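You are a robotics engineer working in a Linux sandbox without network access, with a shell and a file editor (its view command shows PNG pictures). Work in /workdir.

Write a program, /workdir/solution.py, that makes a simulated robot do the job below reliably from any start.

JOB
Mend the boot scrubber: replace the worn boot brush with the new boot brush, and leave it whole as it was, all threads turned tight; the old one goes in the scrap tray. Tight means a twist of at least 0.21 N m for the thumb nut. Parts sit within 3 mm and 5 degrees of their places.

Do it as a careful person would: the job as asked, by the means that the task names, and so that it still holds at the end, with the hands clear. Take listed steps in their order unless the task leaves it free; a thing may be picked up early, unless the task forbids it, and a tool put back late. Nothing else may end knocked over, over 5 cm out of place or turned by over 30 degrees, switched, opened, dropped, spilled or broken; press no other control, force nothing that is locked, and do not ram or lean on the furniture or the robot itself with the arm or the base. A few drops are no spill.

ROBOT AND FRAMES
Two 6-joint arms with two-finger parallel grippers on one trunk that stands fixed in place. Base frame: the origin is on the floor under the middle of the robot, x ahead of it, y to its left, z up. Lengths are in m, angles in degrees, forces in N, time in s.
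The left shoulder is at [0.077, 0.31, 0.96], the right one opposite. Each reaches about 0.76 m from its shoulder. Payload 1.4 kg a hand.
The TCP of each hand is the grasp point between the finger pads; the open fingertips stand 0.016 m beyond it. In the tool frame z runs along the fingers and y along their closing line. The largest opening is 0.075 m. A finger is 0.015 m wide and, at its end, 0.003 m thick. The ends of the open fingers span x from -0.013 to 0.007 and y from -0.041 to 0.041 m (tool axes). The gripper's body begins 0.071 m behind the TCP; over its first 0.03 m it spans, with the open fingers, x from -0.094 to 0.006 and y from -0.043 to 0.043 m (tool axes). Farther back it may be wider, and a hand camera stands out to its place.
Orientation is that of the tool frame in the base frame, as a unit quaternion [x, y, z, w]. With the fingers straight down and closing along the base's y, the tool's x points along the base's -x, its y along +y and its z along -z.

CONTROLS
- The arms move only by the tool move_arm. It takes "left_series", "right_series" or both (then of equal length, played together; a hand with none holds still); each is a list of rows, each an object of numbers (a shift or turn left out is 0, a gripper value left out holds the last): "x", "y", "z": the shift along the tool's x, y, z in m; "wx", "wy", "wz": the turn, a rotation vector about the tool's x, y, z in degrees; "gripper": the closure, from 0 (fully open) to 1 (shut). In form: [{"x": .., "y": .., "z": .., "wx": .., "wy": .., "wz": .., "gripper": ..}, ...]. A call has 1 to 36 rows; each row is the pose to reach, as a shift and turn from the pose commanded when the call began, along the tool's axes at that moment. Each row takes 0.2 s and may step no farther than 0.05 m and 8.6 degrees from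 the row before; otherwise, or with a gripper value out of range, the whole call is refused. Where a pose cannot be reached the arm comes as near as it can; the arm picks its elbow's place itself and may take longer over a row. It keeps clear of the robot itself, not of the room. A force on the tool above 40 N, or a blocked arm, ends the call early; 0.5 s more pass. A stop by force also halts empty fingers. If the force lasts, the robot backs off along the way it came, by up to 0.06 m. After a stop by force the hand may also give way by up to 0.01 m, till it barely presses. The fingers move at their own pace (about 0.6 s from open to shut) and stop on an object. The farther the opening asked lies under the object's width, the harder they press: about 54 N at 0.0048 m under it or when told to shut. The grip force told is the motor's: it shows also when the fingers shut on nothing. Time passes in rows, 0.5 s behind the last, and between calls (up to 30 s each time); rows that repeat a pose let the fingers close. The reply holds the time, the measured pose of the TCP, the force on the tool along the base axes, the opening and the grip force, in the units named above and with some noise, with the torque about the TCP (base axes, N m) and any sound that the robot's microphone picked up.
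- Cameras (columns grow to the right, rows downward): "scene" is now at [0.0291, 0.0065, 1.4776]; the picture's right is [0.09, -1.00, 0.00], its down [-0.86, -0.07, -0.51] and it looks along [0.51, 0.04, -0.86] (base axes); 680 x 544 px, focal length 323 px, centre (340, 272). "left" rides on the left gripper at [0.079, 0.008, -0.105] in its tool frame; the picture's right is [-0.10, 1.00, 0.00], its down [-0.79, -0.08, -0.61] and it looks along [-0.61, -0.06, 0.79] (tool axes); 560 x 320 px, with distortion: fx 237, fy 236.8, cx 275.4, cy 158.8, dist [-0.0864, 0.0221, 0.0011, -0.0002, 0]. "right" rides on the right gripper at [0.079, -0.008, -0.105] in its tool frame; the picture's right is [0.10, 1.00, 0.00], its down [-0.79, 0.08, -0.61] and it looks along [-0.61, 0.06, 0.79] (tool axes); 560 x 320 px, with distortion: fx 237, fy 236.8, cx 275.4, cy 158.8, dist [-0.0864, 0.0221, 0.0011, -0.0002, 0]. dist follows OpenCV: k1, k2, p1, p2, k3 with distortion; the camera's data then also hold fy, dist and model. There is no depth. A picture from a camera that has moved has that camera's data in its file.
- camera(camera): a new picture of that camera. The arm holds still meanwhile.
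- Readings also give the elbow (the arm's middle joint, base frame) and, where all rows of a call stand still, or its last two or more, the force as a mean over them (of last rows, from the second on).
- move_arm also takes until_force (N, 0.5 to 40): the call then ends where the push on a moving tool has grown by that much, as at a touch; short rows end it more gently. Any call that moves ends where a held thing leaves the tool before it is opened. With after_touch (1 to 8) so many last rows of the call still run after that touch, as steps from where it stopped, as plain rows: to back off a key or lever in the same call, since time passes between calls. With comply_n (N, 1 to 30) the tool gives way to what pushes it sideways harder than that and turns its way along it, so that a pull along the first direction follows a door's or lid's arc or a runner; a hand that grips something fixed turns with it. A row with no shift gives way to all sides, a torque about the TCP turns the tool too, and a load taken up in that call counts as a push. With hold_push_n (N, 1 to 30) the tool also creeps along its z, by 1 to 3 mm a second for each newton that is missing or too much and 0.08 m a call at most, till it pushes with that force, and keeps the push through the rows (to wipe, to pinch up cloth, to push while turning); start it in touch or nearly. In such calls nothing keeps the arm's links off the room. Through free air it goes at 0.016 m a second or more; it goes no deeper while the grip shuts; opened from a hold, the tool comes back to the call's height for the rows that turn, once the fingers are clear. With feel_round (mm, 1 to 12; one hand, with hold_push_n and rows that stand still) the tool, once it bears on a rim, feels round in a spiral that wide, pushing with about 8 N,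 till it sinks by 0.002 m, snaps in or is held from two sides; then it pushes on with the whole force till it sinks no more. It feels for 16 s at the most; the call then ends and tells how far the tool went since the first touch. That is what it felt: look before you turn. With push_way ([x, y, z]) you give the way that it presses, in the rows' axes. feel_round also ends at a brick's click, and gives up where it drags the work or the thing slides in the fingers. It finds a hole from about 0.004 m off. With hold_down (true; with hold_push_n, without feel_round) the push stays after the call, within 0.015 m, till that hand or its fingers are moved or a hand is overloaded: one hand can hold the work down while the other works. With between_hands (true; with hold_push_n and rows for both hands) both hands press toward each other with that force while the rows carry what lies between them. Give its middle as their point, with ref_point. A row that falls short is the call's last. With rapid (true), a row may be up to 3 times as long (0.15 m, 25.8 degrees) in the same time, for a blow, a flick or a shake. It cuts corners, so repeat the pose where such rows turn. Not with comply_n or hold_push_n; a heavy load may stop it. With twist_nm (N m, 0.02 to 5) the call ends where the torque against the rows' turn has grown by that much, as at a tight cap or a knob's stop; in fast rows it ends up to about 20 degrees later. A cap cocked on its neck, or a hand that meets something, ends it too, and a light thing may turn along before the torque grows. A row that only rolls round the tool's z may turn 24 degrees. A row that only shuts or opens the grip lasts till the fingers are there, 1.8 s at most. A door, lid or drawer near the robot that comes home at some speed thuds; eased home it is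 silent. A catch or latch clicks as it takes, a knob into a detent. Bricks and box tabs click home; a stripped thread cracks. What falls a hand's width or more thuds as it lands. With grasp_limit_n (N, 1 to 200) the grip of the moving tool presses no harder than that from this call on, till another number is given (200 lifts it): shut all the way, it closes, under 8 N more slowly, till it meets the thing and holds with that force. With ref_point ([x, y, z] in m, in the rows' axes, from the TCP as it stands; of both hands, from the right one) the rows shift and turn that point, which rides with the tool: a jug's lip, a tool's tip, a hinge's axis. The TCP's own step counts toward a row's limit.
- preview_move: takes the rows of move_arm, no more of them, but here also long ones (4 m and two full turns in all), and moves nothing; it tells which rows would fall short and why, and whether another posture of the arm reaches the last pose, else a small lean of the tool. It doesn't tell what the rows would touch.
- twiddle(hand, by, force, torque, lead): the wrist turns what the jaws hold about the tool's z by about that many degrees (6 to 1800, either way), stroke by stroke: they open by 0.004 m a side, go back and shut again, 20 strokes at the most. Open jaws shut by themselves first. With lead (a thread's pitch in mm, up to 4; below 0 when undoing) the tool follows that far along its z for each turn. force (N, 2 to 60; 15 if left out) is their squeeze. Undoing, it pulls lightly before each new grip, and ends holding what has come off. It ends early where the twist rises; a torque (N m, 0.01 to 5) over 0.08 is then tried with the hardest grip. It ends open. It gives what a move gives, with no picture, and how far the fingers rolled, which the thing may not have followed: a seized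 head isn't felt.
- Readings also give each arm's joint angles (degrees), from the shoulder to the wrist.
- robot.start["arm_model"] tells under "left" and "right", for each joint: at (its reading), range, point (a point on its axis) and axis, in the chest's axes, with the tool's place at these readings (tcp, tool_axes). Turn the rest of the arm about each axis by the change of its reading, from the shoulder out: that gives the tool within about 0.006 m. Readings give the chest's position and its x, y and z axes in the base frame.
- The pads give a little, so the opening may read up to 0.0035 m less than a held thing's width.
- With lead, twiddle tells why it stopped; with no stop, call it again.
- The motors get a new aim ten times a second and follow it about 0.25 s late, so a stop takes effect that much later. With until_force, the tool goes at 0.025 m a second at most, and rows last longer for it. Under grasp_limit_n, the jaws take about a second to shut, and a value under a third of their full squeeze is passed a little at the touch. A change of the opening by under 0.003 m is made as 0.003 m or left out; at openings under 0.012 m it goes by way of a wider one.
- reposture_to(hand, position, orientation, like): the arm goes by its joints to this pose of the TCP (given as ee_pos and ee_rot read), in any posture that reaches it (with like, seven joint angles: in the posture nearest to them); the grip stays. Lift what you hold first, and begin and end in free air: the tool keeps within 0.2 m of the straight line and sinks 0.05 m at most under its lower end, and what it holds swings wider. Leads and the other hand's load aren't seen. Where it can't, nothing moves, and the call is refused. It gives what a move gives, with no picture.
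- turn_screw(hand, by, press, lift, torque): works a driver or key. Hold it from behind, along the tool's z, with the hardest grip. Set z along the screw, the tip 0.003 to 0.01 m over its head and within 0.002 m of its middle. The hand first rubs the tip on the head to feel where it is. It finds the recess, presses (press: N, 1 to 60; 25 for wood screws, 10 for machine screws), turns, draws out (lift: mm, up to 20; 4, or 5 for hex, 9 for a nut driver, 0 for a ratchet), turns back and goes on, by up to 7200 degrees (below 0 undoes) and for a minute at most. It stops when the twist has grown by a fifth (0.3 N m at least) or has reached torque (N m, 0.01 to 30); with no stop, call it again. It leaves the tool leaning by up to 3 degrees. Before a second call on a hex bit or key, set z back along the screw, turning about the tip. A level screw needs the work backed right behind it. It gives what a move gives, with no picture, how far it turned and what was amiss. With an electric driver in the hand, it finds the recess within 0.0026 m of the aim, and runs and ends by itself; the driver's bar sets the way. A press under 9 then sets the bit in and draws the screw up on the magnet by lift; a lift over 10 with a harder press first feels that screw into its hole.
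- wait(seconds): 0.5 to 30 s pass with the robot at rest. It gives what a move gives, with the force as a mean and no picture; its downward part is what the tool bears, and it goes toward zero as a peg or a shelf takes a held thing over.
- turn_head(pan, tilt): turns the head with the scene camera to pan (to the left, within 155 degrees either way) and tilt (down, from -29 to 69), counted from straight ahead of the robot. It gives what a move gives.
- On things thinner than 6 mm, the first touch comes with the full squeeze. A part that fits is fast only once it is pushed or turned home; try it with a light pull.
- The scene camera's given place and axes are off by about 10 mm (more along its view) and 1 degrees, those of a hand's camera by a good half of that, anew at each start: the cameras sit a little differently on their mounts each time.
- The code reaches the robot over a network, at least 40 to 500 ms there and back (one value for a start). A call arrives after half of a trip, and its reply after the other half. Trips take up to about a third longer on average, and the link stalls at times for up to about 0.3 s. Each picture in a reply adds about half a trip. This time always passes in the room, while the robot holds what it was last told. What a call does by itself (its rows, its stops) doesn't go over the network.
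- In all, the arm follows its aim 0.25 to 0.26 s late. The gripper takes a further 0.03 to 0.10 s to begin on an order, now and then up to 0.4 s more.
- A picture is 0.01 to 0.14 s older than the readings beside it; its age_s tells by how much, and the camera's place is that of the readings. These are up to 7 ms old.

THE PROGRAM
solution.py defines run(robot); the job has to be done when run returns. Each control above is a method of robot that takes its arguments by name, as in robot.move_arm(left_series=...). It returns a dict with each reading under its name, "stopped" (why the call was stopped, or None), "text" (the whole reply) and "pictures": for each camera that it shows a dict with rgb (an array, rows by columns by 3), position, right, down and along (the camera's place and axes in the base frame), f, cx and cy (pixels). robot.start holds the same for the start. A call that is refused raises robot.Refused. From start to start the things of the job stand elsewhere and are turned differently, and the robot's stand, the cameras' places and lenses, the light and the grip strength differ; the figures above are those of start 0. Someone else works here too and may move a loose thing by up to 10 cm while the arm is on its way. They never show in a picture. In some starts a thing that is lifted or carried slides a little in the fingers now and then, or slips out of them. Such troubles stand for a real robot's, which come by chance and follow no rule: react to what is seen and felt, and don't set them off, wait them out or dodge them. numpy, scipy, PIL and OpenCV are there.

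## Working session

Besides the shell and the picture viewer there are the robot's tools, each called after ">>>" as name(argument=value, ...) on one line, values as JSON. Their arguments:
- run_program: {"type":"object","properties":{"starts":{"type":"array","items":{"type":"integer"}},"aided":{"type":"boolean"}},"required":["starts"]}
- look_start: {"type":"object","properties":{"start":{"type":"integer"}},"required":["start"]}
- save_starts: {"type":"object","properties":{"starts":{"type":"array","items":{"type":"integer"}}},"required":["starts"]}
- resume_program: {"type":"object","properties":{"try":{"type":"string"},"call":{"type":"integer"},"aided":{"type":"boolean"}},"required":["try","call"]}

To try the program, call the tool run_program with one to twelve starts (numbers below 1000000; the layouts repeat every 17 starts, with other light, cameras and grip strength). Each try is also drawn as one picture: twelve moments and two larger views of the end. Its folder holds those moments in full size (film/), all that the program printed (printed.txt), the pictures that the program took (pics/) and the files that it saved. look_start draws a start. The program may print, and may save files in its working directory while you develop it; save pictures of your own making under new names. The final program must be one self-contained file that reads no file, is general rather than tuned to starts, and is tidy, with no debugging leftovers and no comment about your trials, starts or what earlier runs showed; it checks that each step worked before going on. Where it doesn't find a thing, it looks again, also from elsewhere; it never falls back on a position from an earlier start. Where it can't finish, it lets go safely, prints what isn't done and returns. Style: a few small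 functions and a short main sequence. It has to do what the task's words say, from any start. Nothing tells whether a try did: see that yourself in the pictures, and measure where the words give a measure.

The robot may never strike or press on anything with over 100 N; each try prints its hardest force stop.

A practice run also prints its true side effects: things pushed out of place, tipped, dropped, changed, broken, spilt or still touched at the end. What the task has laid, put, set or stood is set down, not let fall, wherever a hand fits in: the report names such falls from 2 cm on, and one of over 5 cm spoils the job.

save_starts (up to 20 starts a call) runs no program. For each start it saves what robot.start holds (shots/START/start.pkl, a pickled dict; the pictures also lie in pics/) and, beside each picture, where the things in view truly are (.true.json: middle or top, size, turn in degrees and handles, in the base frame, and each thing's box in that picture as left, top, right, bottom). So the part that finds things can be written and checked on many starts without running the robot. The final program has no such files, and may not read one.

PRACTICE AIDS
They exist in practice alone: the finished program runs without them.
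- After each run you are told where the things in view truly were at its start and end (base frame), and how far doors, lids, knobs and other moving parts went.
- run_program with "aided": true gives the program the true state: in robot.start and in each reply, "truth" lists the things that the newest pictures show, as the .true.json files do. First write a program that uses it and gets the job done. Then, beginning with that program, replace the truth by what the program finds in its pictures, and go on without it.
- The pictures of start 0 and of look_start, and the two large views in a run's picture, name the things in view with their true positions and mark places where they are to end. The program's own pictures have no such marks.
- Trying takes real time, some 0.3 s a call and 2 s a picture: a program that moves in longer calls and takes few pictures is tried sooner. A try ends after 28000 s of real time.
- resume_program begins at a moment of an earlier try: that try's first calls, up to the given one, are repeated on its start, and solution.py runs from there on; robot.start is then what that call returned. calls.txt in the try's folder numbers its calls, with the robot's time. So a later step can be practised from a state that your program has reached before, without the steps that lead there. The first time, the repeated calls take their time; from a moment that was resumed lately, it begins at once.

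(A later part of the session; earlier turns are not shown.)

View /workdir/tmp/z.png

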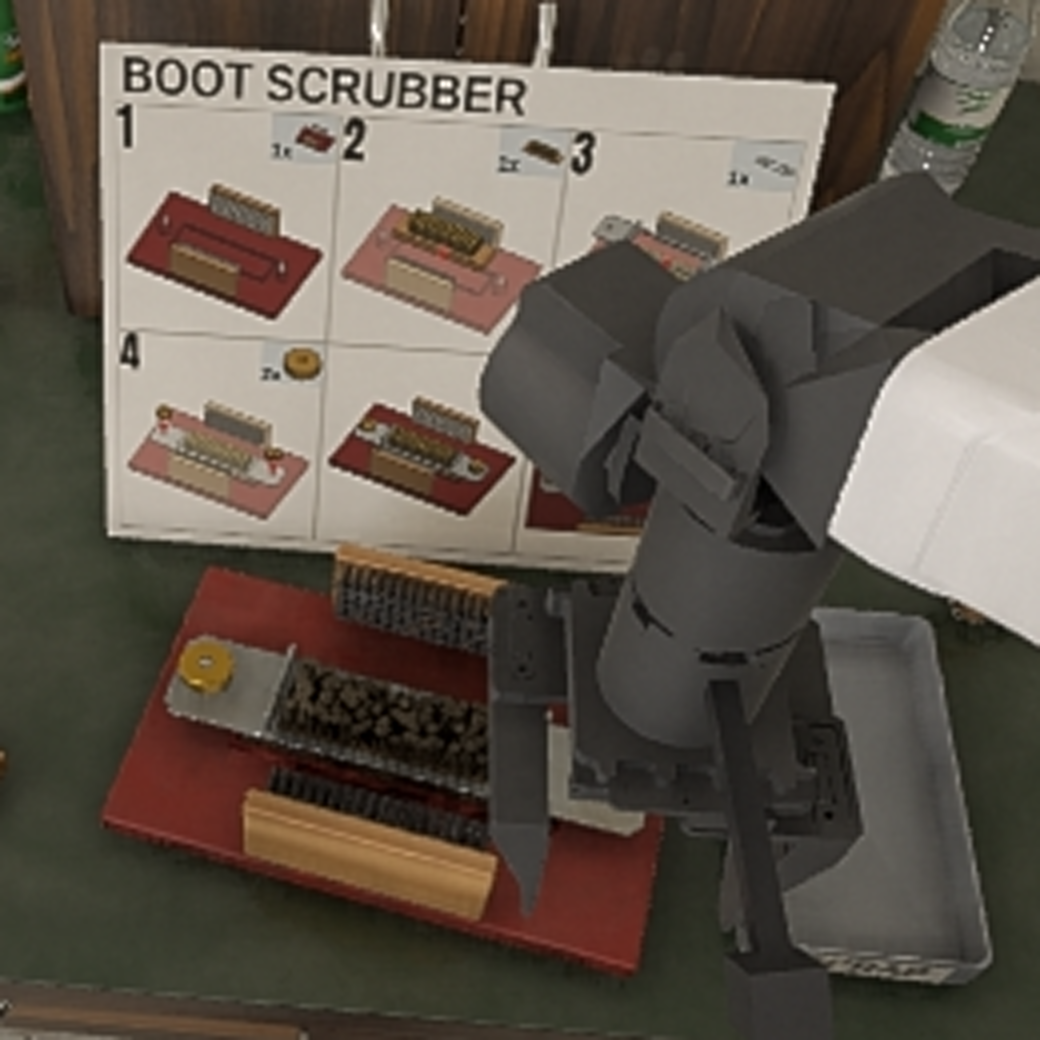

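View /workdir/tmp/g1.png

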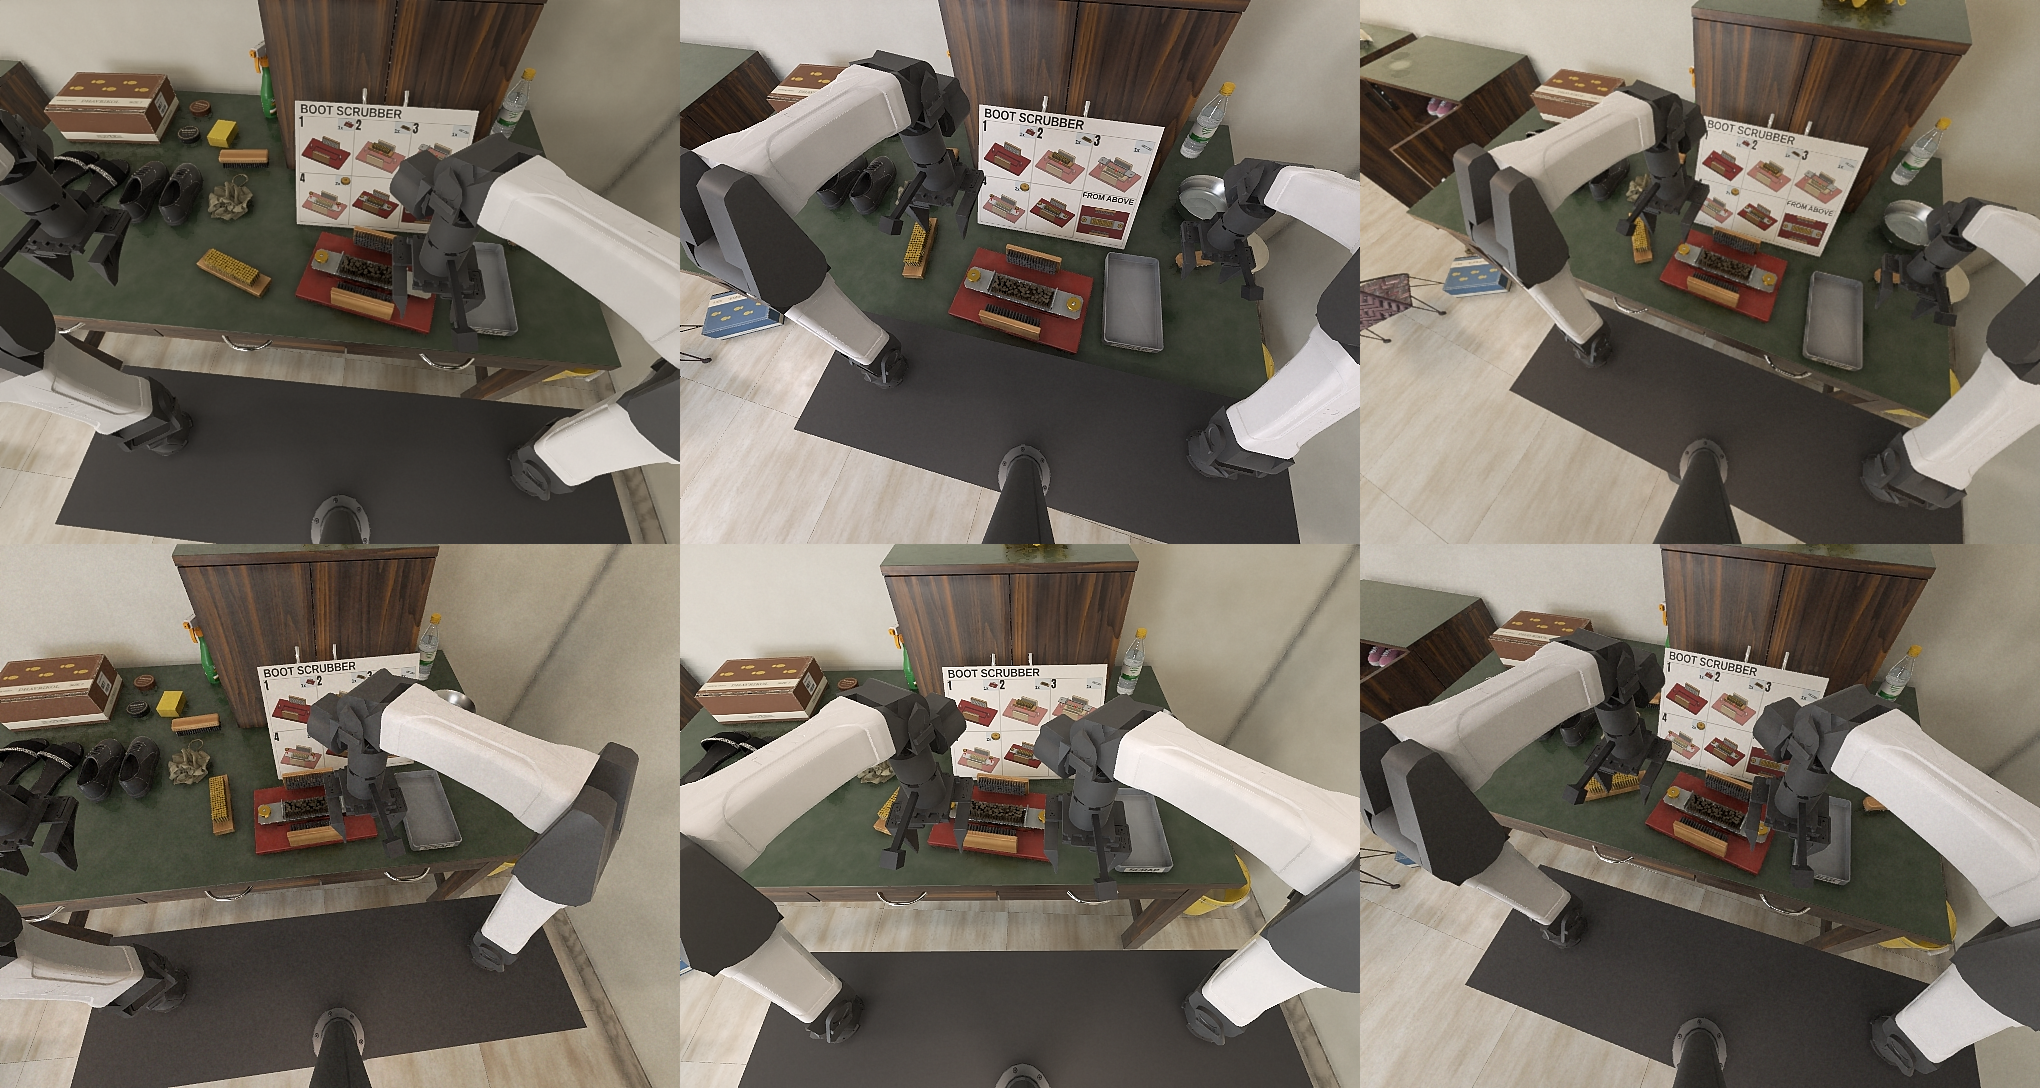

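View /workdir/tmp/g2.png

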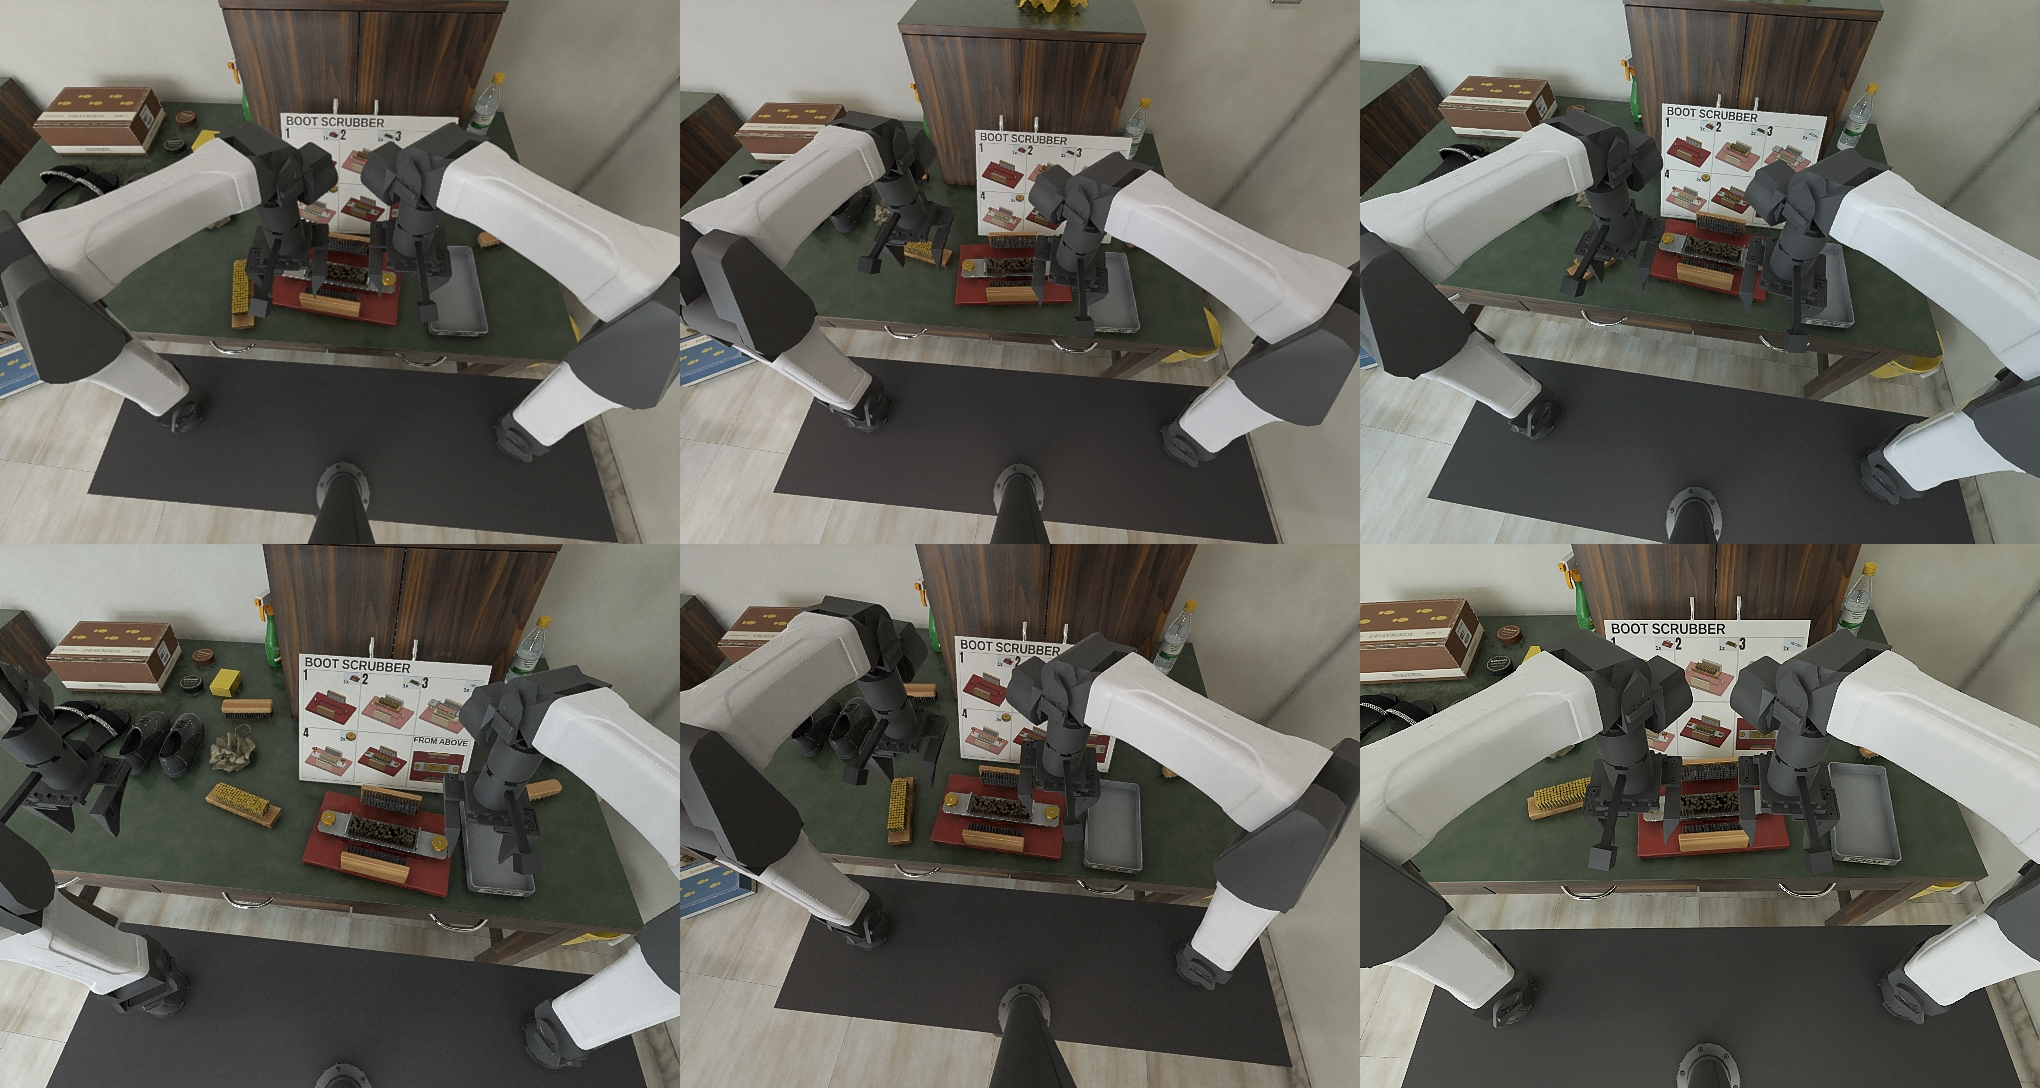

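View /workdir/tmp/g3.png

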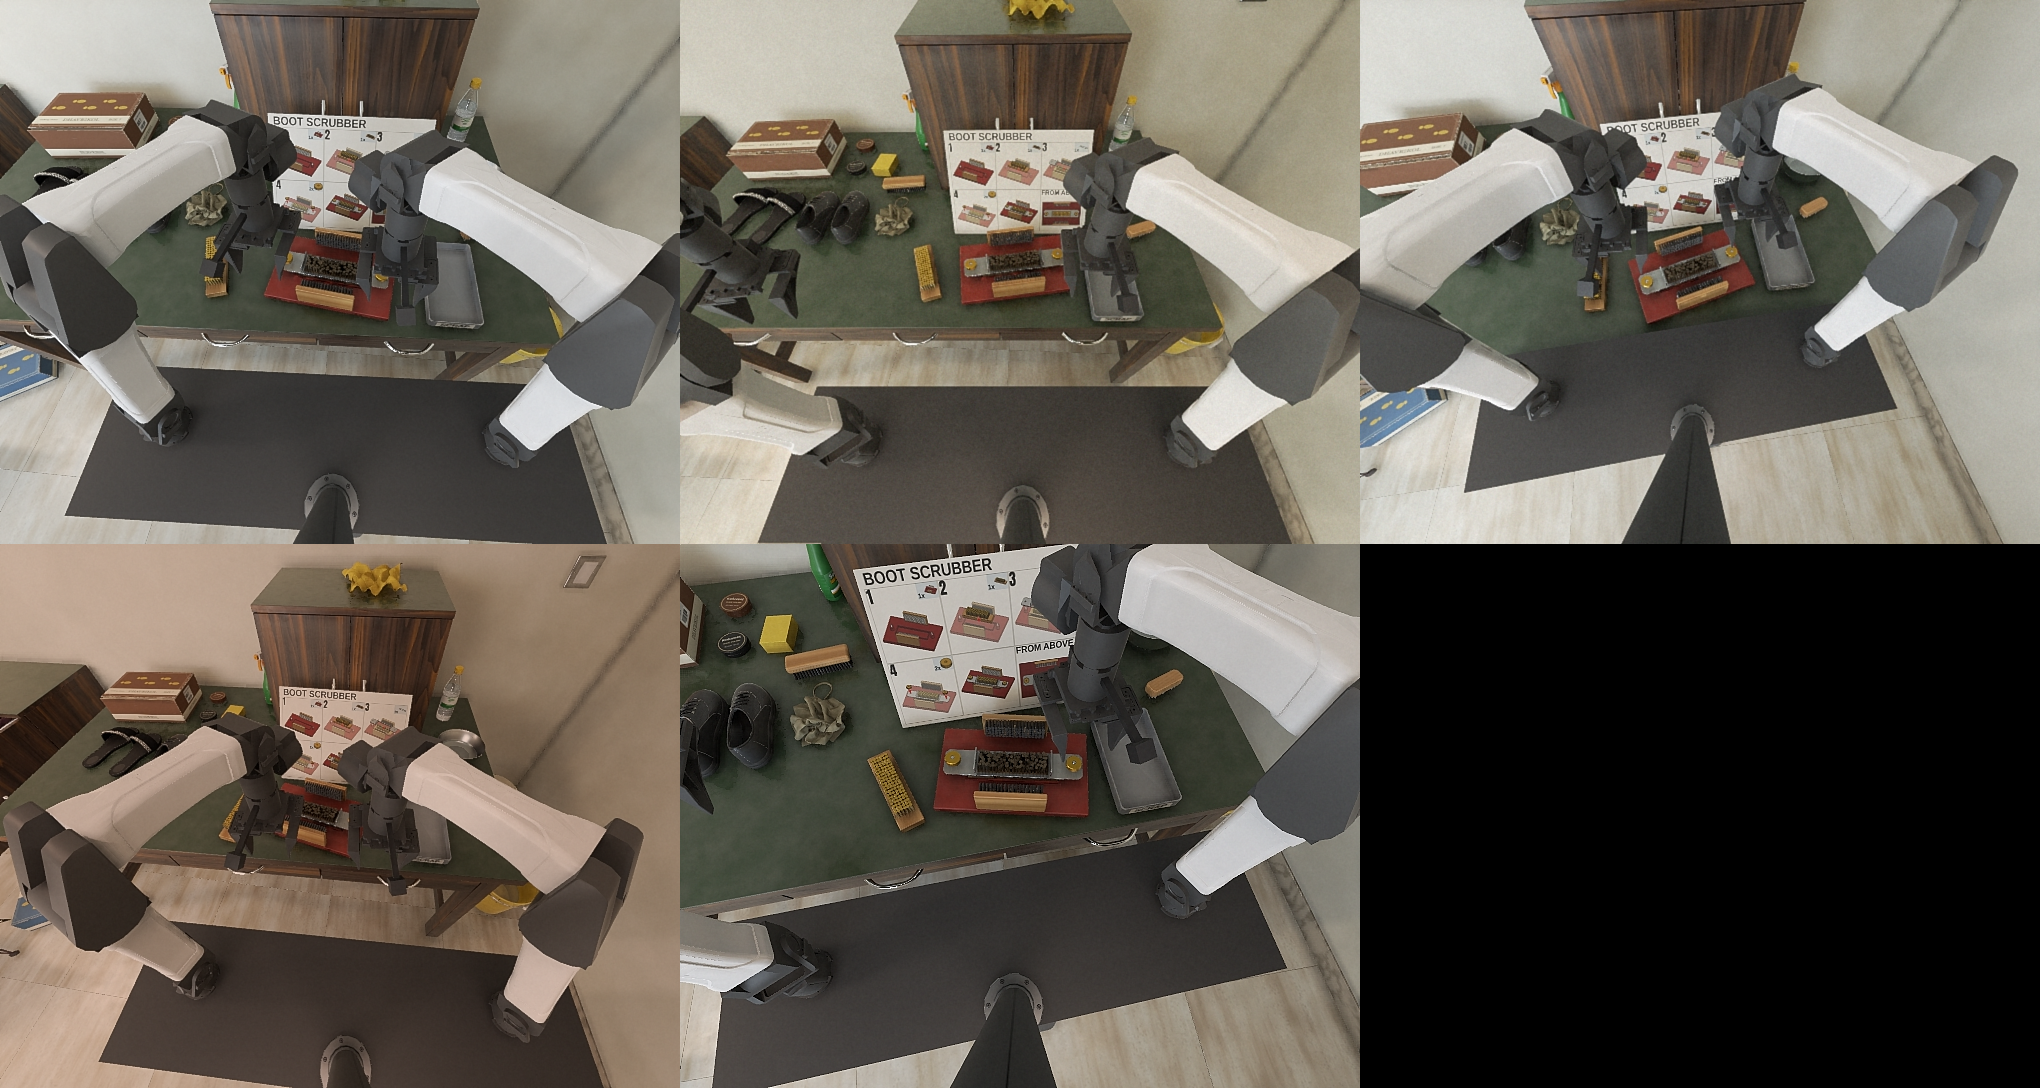

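```bash
cd /workdir; cat > solution.py <<'EOF'
import numpy as np, pickle, os, time
from scipy.spatial.transform import Rotation as Rot

DOWN = np.array([[-1,0,0],[0,1,0],[0,0,-1.]])
def down(yaw=0, pitch=0):
    return Rot.from_euler('z',yaw,degrees=True).as_matrix()@Rot.from_euler('y',pitch,degrees=True).as_matrix()@DOWN
LOG=[]
def run(robot):
    print(os.getcwd(), os.listdir('.'), dir(robot))
    st={'r':robot.start}
    def pose(h):
        r=st['r']; return np.array(r[h+'_ee_pos']), Rot.from_quat(r[h+'_ee_rot']).as_matrix()
    def go(h,p,R,g=None):
        p0,R0=pose(h)
        d=R0.T@(np.array(p)-p0); w=Rot.from_matrix(R0.T@R).as_rotvec(degrees=True)
        n=int(max(np.linalg.norm(d)/0.03,np.linalg.norm(w)/7,1))+1
        rows=[dict(zip(['x','y','z','wx','wy','wz'],map(float,np.r_[d,w]*(i+1)/n))) for i in range(n)]
        if g is not None:
            for r in rows: r['gripper']=g
        t=time.time()
        r=robot.move_arm(**{h+'_series':rows}); st['r']=r
        print('go',h,np.round(p,4),'->',r[h+'_ee_pos'],r[h+'_ee_rot'],r['stopped'],r[h+'_ft_force'],r[h+'_joint angles'],list(r['pictures']),time.time()-t)
        return r
    def pic(c):
        t=time.time()
        r=robot.camera(camera=c); LOG.append(r); print('pic',time.time()-t); return r
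    T={t['name']+str(i):t for i,t in enumerate(robot.start['truth'])} if isinstance(robot.start['truth'],list) else None
    print(robot.start['truth'])
    r=go('right',[0.25,-0.4,1.0],down())
    print(r['text']); print(r.keys())
    r=pic('scene'); print(r['text']); print(r.keys())
    go('left',[0.45,0.1,1.0],down()); pic('left')
    go('left',[0.44,0.0,0.95],down(-12)); pic('left')
    go('left',[0.464,0.093,0.90],down(-12)); pic('left')
    go('left',[0.464,0.093,0.87],down(-12)); pic('left')
    go('left',[0.464,0.093,0.87],down(-60)); pic('left')
    go('left',[0.464,0.093,0.87],down(-102)); pic('left')
    go('left',[0.45,0.04,0.89],down(-102)); pic('left')
    go('left',[0.45,0.04,0.89],down(-102),1.0); pic('left')
    go('left',[0.45,0.1,1.0],down(-12),0); pic('left')
    go('left',[0.43,0.31,0.90],down(-22),0); pic('left')
    go('left',[0.43,0.31,0.86],down(-22),0); pic('left')
    go('left',[0.43,0.31,0.86],down(-70),0); pic('left')
    go('left',[0.40,0.1,1.0],down(-12),0)
    go('left',[0.48,0.0,0.98],down(-12,-40),0); pic('left')
    go('left',[0.40,0.1,1.0],down(-12),0)
    pickle.dump(LOG,open('log.pkl','wb'))
EOF
```

```text
(no output)
```

>>> run_program(starts=[0], aided=true)

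```text
start 0: the program ran to its end; ended at 32 s after 30 calls; force stops 0; side effects: none; picture: runs/002_start0/film.png
truly, at the start (base frame, m): scrubber base middle [0.438, -0.03, 0.819], turned -102.0 degrees; new boot brush middle [0.424, 0.309, 0.802], turned -112.0 degrees; scraper frame middle [0.438, -0.03, 0.828], turned -102.0 degrees; thumb nut middle [0.464, 0.093, 0.828], turned -102.0 degrees; thumb nut middle [0.412, -0.152, 0.828], turned -102.0 degrees; worn boot brush middle [0.438, -0.03, 0.818], turned -102.0 degrees; scrap top [0.442, -0.294, 0.784], turned -91.0 degrees; scrap tray middle [0.442, -0.294, 0.795], turned -91.0 degrees; right bench drawer middle [0.456, -0.237, 0.662], slid to 0.0 (shut 0.0, open 0.33); middle bench drawer middle [0.456, 0.27, 0.662], slid to 0.0 (shut 0.0, open 0.33)
truly, at the end (base frame, m): scrubber base middle [0.438, -0.03, 0.819], turned -102.0 degrees; new boot brush middle [0.424, 0.309, 0.802], turned -112.0 degrees; scraper frame middle [0.438, -0.03, 0.828], turned -102.0 degrees; thumb nut middle [0.464, 0.093, 0.828], turned -102.0 degrees; thumb nut middle [0.412, -0.152, 0.828], turned -102.0 degrees; worn boot brush middle [0.438, -0.03, 0.818], turned -102.0 degrees; scrap top [0.442, -0.294, 0.784], turned -91.0 degrees; scrap tray middle [0.442, -0.294, 0.795], turned -91.0 degrees; scrubber leaflet middle [0.695, -0.03, 0.913], turned -90.0 degrees; middle bench drawer middle [0.456, 0.27, 0.662], slid to 0.0 (shut 0.0, open 0.33); sole brush middle [0.6, -0.43, 0.797], turned -70.0 degrees; left small cupboard door middle [0.824, 0.109, 1.002], turned to 0.0 degrees (shut 0.0, open 112.0); right bench drawer middle [0.456, -0.237, 0.662], slid to 0.0 (shut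 0.0, open 0.33); olive duster middle [0.656, 0.384, 0.793], its own corners [[0.718, 0.446, 0.781], [0.599, 0.425, 0.782], [0.599, 0.355, 0.782], [0.72, 0.349, 0.782]], 36% lying open
truly, parts that move: right bench drawer slides from 0 (shut) to 330 (open) mm: 0 at the start, 0 to 0 on the way, 0 at the end; middle bench drawer slides from 0 (shut) to 330 (open) mm: 0 at the start, 0 to 0 on the way, 0 at the end; left small cupboard door turns from 0 (shut) to 112 (open) degrees: 0 at the start, 0 to 0 on the way, 0 at the end; right small cupboard door turns from 0 (shut) to 112 (open) degrees: 0 at the start, 0 to 0 on the way, 0 at the end
, 89.7, 18.2] [] 1.090423583984375
pic 0.9772405624389648
go left [0.464 0.093 0.9  ] -> [0.4635, 0.0943, 0.9046] [0.1, 0.995, 0.0, 0.003] None [-0.9, 1.0, -0.8] [25.7, 59.1, 0.0, 33.3, 87.2, 90.1, 14.2] [] 1.4175689220428467
pic 1.188889980316162
go left [0.464 0.093 0.87 ] -> [0.4656, 0.0925, 0.8699] [0.104, 0.995, 0.001, -0.001] None [4.0, -1.9, 1.5] [25.8, 59.2, 0.0, 41.1, 79.8, 90.1, 13.8] [] 1.1962215900421143
pic 0.8554797172546387
go left [0.464 0.093 0.87 ] -> [0.4625, 0.0957, 0.8576] [0.5, 0.866, 0.001, -0.012] None [6.2, -3.0, 0.2] [29.8, 57.5, 0.0, 47.5, 76.5, 90.1, -30.2] [] 2.138582944869995
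pic 0.9639136791229248
go left [0.464 0.093 0.87 ] -> [0.4639, 0.093, 0.8705] [0.778, 0.628, 0.001, 0.001] None [0.2, -0.1, 0.1] [32.4, 47.8, 0.0, 62.1, 70.0, 90.0, -69.8] [] 1.7005963325500488
pic 1.3753550052642822
go left [0.45 0.04 0.89] -> [0.4499, 0.0396, 0.899] [0.78, 0.625, 0.002, 0.011] None [-7.0, 5.3, -2.4] [38.6, 52.5, 0.0, 46.9, 79.3, 90.0, -64.0] [] 1.2012443542480469
pic 0.8371508121490479
go left [0.45 0.04 0.89] -> [0.4495, 0.0387, 0.8907] [0.778, 0.629, 0.0, -0.001] None [-4.1, 5.0, -1.6] [38.7, 54.9, 0.0, 44.6, 80.6, 90.0, -63.4] [] 1.6242585182189941
pic 0.8610422611236572
go left [0.45 0.1  1.  ] -> [0.4459, 0.0498, 0.9141] [0.655, 0.756, 0.001, 0.002] None [-5.0, 4.2, -1.7] [36.9, 57.1, 0.0, 35.0, 87.6, 90.1, -44.9] [] 1.4316277503967285
pic 0.867671012878418
go left [0.43 0.31 0.9 ] -> [0.4262, 0.3148, 0.8962] [0.187, 0.982, 0.004, -0.01] None [6.7, -0.1, 0.3] [0.5, 32.9, 0.0, 81.4, 66.7, 90.7, -21.1] [] 2.9255995750427246
pic 1.2927136421203613
go left [0.43 0.31 0.86] -> [0.4336, 0.3122, 0.8695] [0.188, 0.982, 0.005, 0.013] None [0.9, -0.2, 2.5] [0.6, 33.4, 0.0, 86.4, 58.6, 90.2, -21.1] [] 1.411816120147705
pic 0.9048526287078857
go left [0.43 0.31 0.86] -> [0.4286, 0.3096, 0.8499] [0.569, 0.823, -0.01, -0.009] None [0.2, 0.8, 0.2] [4.5, 31.5, 0.0, 94.4, 55.5, 89.5, -64.8] [] 1.9788410663604736
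pic 0.9611303806304932
go left [0.4 0.1 1. ] -> [0.3983, 0.1209, 0.9881] [0.162, 0.987, -0.008, 0.008] None [-5.7, 2.5, -2.7] [26.7, 36.0, 0.0, 55.0, 87.8, 89.4, 8.0] [] 2.418057680130005
go left [0.48 0.   0.98] -> [0.4806, 0.0018, 0.9705] [0.101, 0.937, -0.027, 0.334] None [-1.1, 0.4, -0.9] [39.2, 31.4, 0.0, 71.8, 41.2, 107.5, 21.2] [] 2.2863264083862305
pic 0.863764762878418
go left [0.4 0.1 1. ] -> [0.4107, 0.083, 1.0002] [0.104, 0.993, -0.007, 0.062] None [-5.2, 3.5, -3.3] [30.7, 38.7, 0.0, 47.1, 87.3, 92.2, 18.6] [] 2.305115222930908
```

```bash
cd /workdir; ls -R runs | head -60; cut -c1-900 runs/002_start0/printed.txt | head -70; cat runs/002_start0/calls.txt | cut -c1-200 | head
```

```text
runs:
002_start0

runs/002_start0:
calls.txt
film
film.png
log.pkl
pics
printed.txt
solution.py

runs/002_start0/film:
00_0s.png
01_3s.png
02_3s.png
03_9s.png
04_9s.png
05_14s.png
06_14s.png
07_22s.png
08_22s.png
09_28s.png
10_28s.png
11_32s.png

runs/002_start0/pics:
000_left.json
000_left.png
000_right.json
000_right.png
000_scene.json
000_scene.png
002_scene.json
002_scene.png
004_left.json
004_left.png
006_left.json
006_left.png
009_left.json
009_left.png
011_left.json
011_left.png
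013_left.json
013_left.png
016_left.json
016_left.png
018_left.json
018_left.png
020_left.json
020_left.png
022_left.json
022_left.png
025_left.json
025_left.png
027_left.json
027_left.png
029_left.json
029_left.png
033_left.json
/workdir/runs/002_start0 ['.link', 'solution.py', 'printed.txt', 'pics'] ['Refused', '__class__', '__delattr__', '__dict__', '__dir__', '__doc__', '__eq__', '__firstlineno__', '__format__', '__ge__', '__getattr__', '__getattribute__', '__getstate__', '__gt__', '__hash__', '__init__', '__init_subclass__', '__le__', '__lt__', '__module__', '__ne__', '__new__', '__reduce__', '__reduce_ex__', '__repr__', '__setattr__', '__sizeof__', '__static_attributes__', '__str__', '__subclasshook__', '__weakref__', '_answer', '_n', 'start']
[{'name': 'scrubber base', 'centre': [0.438, -0.03, 0.819], 'size': [0.32, 0.2, 0.078], 'yaw': -102.0, 'tilt': 0, 'foot_top_z': [0.78, 0.858]}, {'name': 'new boot brush', 'centre': [0.424, 0.309, 0.802], 'size': [0.19, 0.052, 0.044], 'yaw': -112.0, 'tilt': 0, 'foot_top_z': [0.78, 0.824]}, {'name': 'scraper frame', 'centre': [0.438, -0.03, 0.828], 'size': [0.29, 0.06, 0.022], 'yaw': -102.0, 'tilt': 0, 'foot_top_z': [0.817, 0.839]}, {'name': 'thumb nut', 'centre': [0.464, 0.093, 0.828], 'size': [0.03, 0.03, 0.017], 'yaw': -102.0, 'tilt': 0, 'foot_top_z': [0.82, 0.837]}, {'name': 'thumb nut', 'centre': [0.412, -0.152, 0.828], 'size': [0.03, 0.03, 0.017], 'yaw': -102.0, 'tilt': 0, 'foot_top_z': [0.82, 0.837]}, {'name': 'worn boot brush', 'centre': [0.438, -0.03, 0.818], 'size': [0.19, 0.052, 0.039], 'yaw': -102.0, 'tilt': 0, 'foot_top_z': [0.799, 0.838]}, {'name': 'scrap', 'top': [0.442, -0.
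go right [ 0.25 -0.4   1.  ] -> [0.2463, -0.3985, 0.9992] [-0.001, 1.0, -0.004, -0.006] None [-2.9, 1.1, -2.2] [-22.7, -4.2, 0.0, 104.4, 80.3, 90.6, -22.8] [] 3.036703586578369
time_s: 2.6
left_ee_pos: [0.2693, 0.4513, 1.0111]
left_ee_rot: [-0.001, 1.0, 0.006, 0.0]
left_ft_force: [-1.2, 0.0, 0.0]
left_ft_torque: [0.03, -0.01, 0.0]
left_gripper_width: 0.0749
left_grip_force: 0.1
left_joint angles: [-30.5, 5.0, 0.0, 92.3, 82.4, 90.6, -30.4]
left_elbow: [0.0971, 0.322, 1.223]
right_ee_pos: [0.2463, -0.3985, 0.9992]
right_ee_rot: [-0.001, 1.0, -0.004, -0.006]
right_ft_force: [-2.9, 1.1, -2.2]
right_ft_torque: [-0.02, 0.02, -0.02]
right_gripper_width: 0.0749
right_grip_force: 0.0
right_joint angles: [-22.7, -4.2, 0.0, 104.4, 80.3, 90.6, -22.8]
right_elbow: [0.0611, -0.3, 1.2231]
right joints allow a turn about the tool's z of: [150.0, -100.0]
chest position: [0.0001, 0.0001, 0.96]
chest axes: [[1.0, 0.0, 0.0], [0.0, 1.0, 0.0], [0.0, 0.0, 1.0]]
head pan, tilt: [5.0, 59.1]
dict_keys(['stopped', 'text', 'time_s', 'left_ee_pos', 'left_ee_rot', 'left_ft_force', 'left_ft_torque', 'left_gripper_width', 'left_grip_force', 'left_joint angles', 'left_elbow', 'right_ee_pos', 'right_ee_rot', 'right_ft_force', 'right_ft_torque', 'right_gripper_width', 'right_grip_force', 'right_joint angles', 'right_elbow', "right joints allow a turn about the tool's z of", 'chest position', 'chest axes', 'head pan, tilt', 'truth', 'pictures'])
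pic 1.2378439903259277
taken
dict_keys(['stopped', 'text', 'taken', 'truth', 'pictures'])
go left [0.45 0.1  1.  ] -> [0.3972, 0.1998, 1.0032] [0.001, 1.0, -0.004, 0.005] None [-4.0, 1.8, -2.5] [14.6, 28.1, 0.0, 64.0, 87.2, 89.8, 14.5] [] 2.519636631011963
pic 1.059560775756836
go left [0.44 0.   0.95] -> [0.4079, 0.1504, 0.9884] [0.025, 1.0, -0.004, 0.004] None [-7.4, 2.7, -4.6] [21.1, 34.8, 0.0, 56.9, 87.6, 89.7, 18.2] [] 1.090423583984375
pic 0.9772405624389648
go left [0.464 0.093 0.9  ] -> [0.4635, 0.0943, 0.9046] [0.1, 0.995, 0.0, 0.003] None [-0.9, 1.0, -0.8] [25.7, 59.1, 0.0, 33.3, 87.2, 90.1, 14.2] [] 1.4175689220428467
pic 1.188889980316162
go left [0.464 0.093 0.87 ] -> [0.4656, 0.0925, 0.8699] [0.104, 0.995, 0.001, -0.001] None [4.0, -1.9, 1.5] [25.8, 59.2, 0.0, 41.1, 79.8, 90.1, 13.8] [] 1.1962215900421143
pic 0.8554797172546387
go left [0.464 0.093 0.87 ] -> [0.4625, 0.0957, 0.8576] [0.5, 0.866, 0.001, -0.012] None [6.2, -3.0, 0.2] [29.8, 57.5, 0.0, 47.5, 76.5, 90.1, -30.2] [] 2.138582944869995
pic 0.9639136791229248
go left [0.464 0.093 0.87 ] -> [0.4639, 0.093, 0.8705] [0.778, 0.628, 0.001, 0.001] None [0.2, -0.1, 0.1] [32.4, 47.8, 0.0, 62.1, 70.0, 90.0, -69.8] [] 1.7005963325500488
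pic 1.3753550052642822
go left [0.45 0.04 0.89] -> [0.4499, 0.0396, 0.899] [0.78, 0.625, 0.002, 0.011] None [-7.0, 5.3, -2.4] [38.6, 52.5, 0.0, 46.9, 79.3, 90.0, -64.0] [] 1.2012443542480469
pic 0.8371508121490479
go left [0.45 0.04 0.89] -> [0.4495, 0.0387, 0.8907] [0.778, 0.629, 0.0, -0.001] None [-4.1, 5.0, -1.6] [38.7, 54.9, 0.0, 44.6, 80.6, 90.0, -63.4] [] 1.6242585182189941
pic 0.8610422611236572
go left [0.45 0.1  1.  ] -> [0.4459, 0.0498, 0.9141] [0.655, 0.756, 0.001, 0.002] None [-5.0, 4.2, -1.7] [36.9, 57.1, 0.0, 35.0, 87.6, 90.1, -44.9] [] 1.4316277503967285
pic 0.867671012878418
go left [0.43 0.31 0.9 ] -> [0.4262, 0.3148, 0.8962] [0.187, 0.982, 0.004, -0.01] None [6.7, -0.1, 0.3] [0.5, 32.9, 0.0, 81.4, 66.7, 90.7, -21.1] [] 2.9255995750427246
pic 1.2927136421203613
go left [0.43 0.31 0.86] -> [0.4336, 0.3122, 0.8695] [0.188, 0.982, 0.005, 0.013] None [0.9, -0.2, 2.5] [0.6, 33.4, 0.0, 86.4, 58.6, 90.2, -21.1] [] 1.411816120147705
pic 0.9048526287078857
go left [0.43 0.31 0.86] -> [0.4286, 0.3096, 0.8499] [0.569, 0.823, -0.01, -0.009] None [0.2, 0.8, 0.2] [4.5, 31.5, 0.0, 94.4, 55.5, 89.5, -64.8] [] 1.9788410663604736
pic 0.9611303806304932
go left [0.4 0.1 1. ] -> [0.3983, 0.1209, 0.9881] [0.162, 0.987, -0.008, 0.008] None [-5.7, 2.5, -2.7] [26.7, 36.0, 0.0, 55.0, 87.8, 89.4, 8.0] [] 2.418057680130005
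go left [0.48 0.   0.98] -> [0.4806, 0.0018, 0.9705] [0.101, 0.937, -0.027, 0.334] None [-1.1, 0.4, -0.9] [39.2, 31.4, 0.0, 71.8, 41.2, 107.5, 21.2] [] 2.2863264083862305
pic 0.863764762878418
go left [0.4 0.1 1. ] -> [0.4107, 0.083, 1.0002] [0.104, 0.993, -0.007, 0.062] None [-5.2, 3.5, -3.3] [30.7, 38.7, 0.0, 47.1, 87.3, 92.2, 18.6] [] 2.305115222930908
1 2.6 s move_arm
2 2.7 s camera
3 5.6 s move_arm
4 5.7 s camera
5 7.0 s move_arm
6 7.1 s camera
7 8.6 s move_arm
8 8.7 s camera
9 9.8 s move_arm
10 9.9 s camera
```

```bash
cd /workdir; cat > mont.py <<'EOF'
import sys,cv2,numpy as np
def mont(files,out,n=3,s=1.0,labels=True):
    L=[]
    for f in files:
        im=cv2.imread(f) if isinstance(f,str) else f
        im=cv2.resize(im,None,fx=s,fy=s,interpolation=cv2.INTER_CUBIC)
        if labels and isinstance(f,str): cv2.putText(im,f.split('/')[-1],(5,15),0,0.5,(0,255,255),1)
        L.append(im)
    H=max(i.shape[0] for i in L);W=max(i.shape[1] for i in L)
    L=[np.pad(i,((0,H-i.shape[0]),(0,W-i.shape[1]),(0,0))) for i in L]
    while len(L)%n: L.append(np.zeros_like(L[0]))
    cv2.imwrite(out,np.vstack([np.hstack(L[i:i+n]) for i in range(0,len(L),n)]))
if __name__=='__main__':
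    mont(sys.argv[4:],sys.argv[1],int(sys.argv[2]),float(sys.argv[3]))
EOF
ls runs/002_start0/pics/*left.png; python3 mont.py tmp/m.png 3 1.2 $(ls runs/002_start0/pics/*left.png | tail -n +2)
```

```text
runs/002_start0/pics/000_left.png
runs/002_start0/pics/004_left.png
runs/002_start0/pics/006_left.png
runs/002_start0/pics/009_left.png
runs/002_start0/pics/011_left.png
runs/002_start0/pics/013_left.png
runs/002_start0/pics/016_left.png
runs/002_start0/pics/018_left.png
runs/002_start0/pics/020_left.png
runs/002_start0/pics/022_left.png
runs/002_start0/pics/025_left.png
runs/002_start0/pics/027_left.png
runs/002_start0/pics/029_left.png
runs/002_start0/pics/033_left.png
```

View /workdir/tmp/m.png

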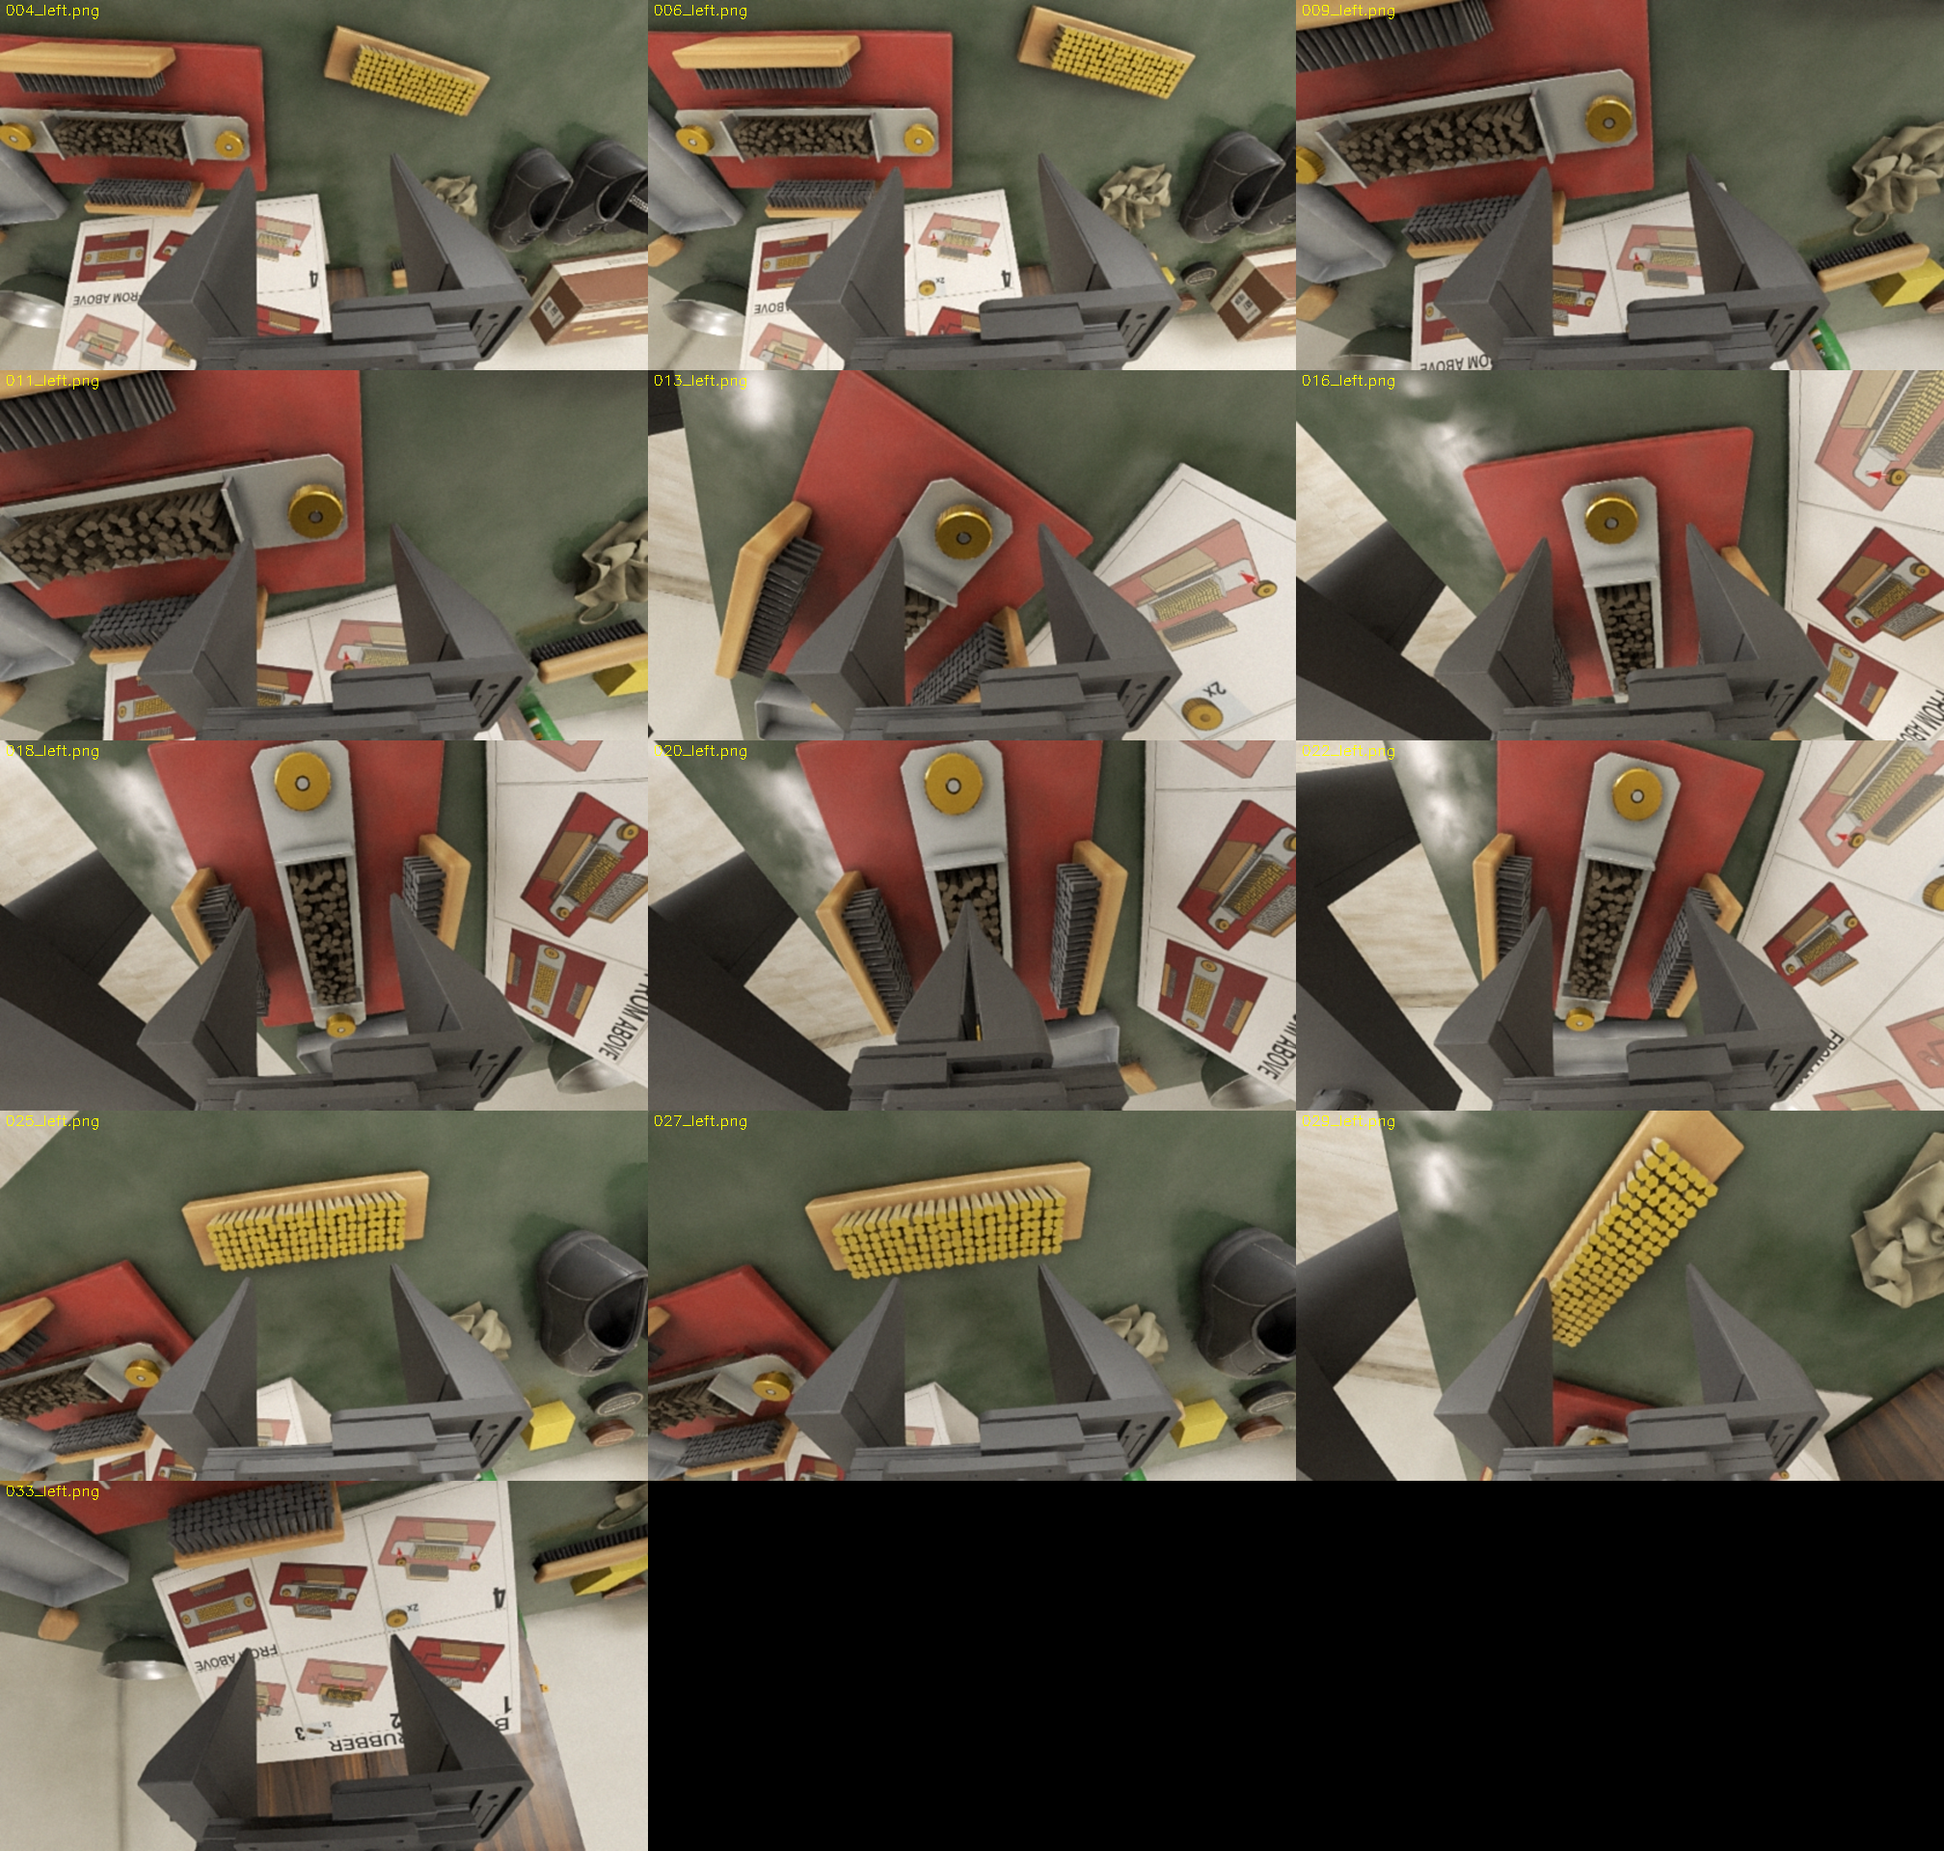

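```bash
cd /workdir; P=runs/002_start0/pics; python3 mont.py tmp/m.png 1 3 $P/011_left.png $P/013_left.png
```

```text
(no output)
```

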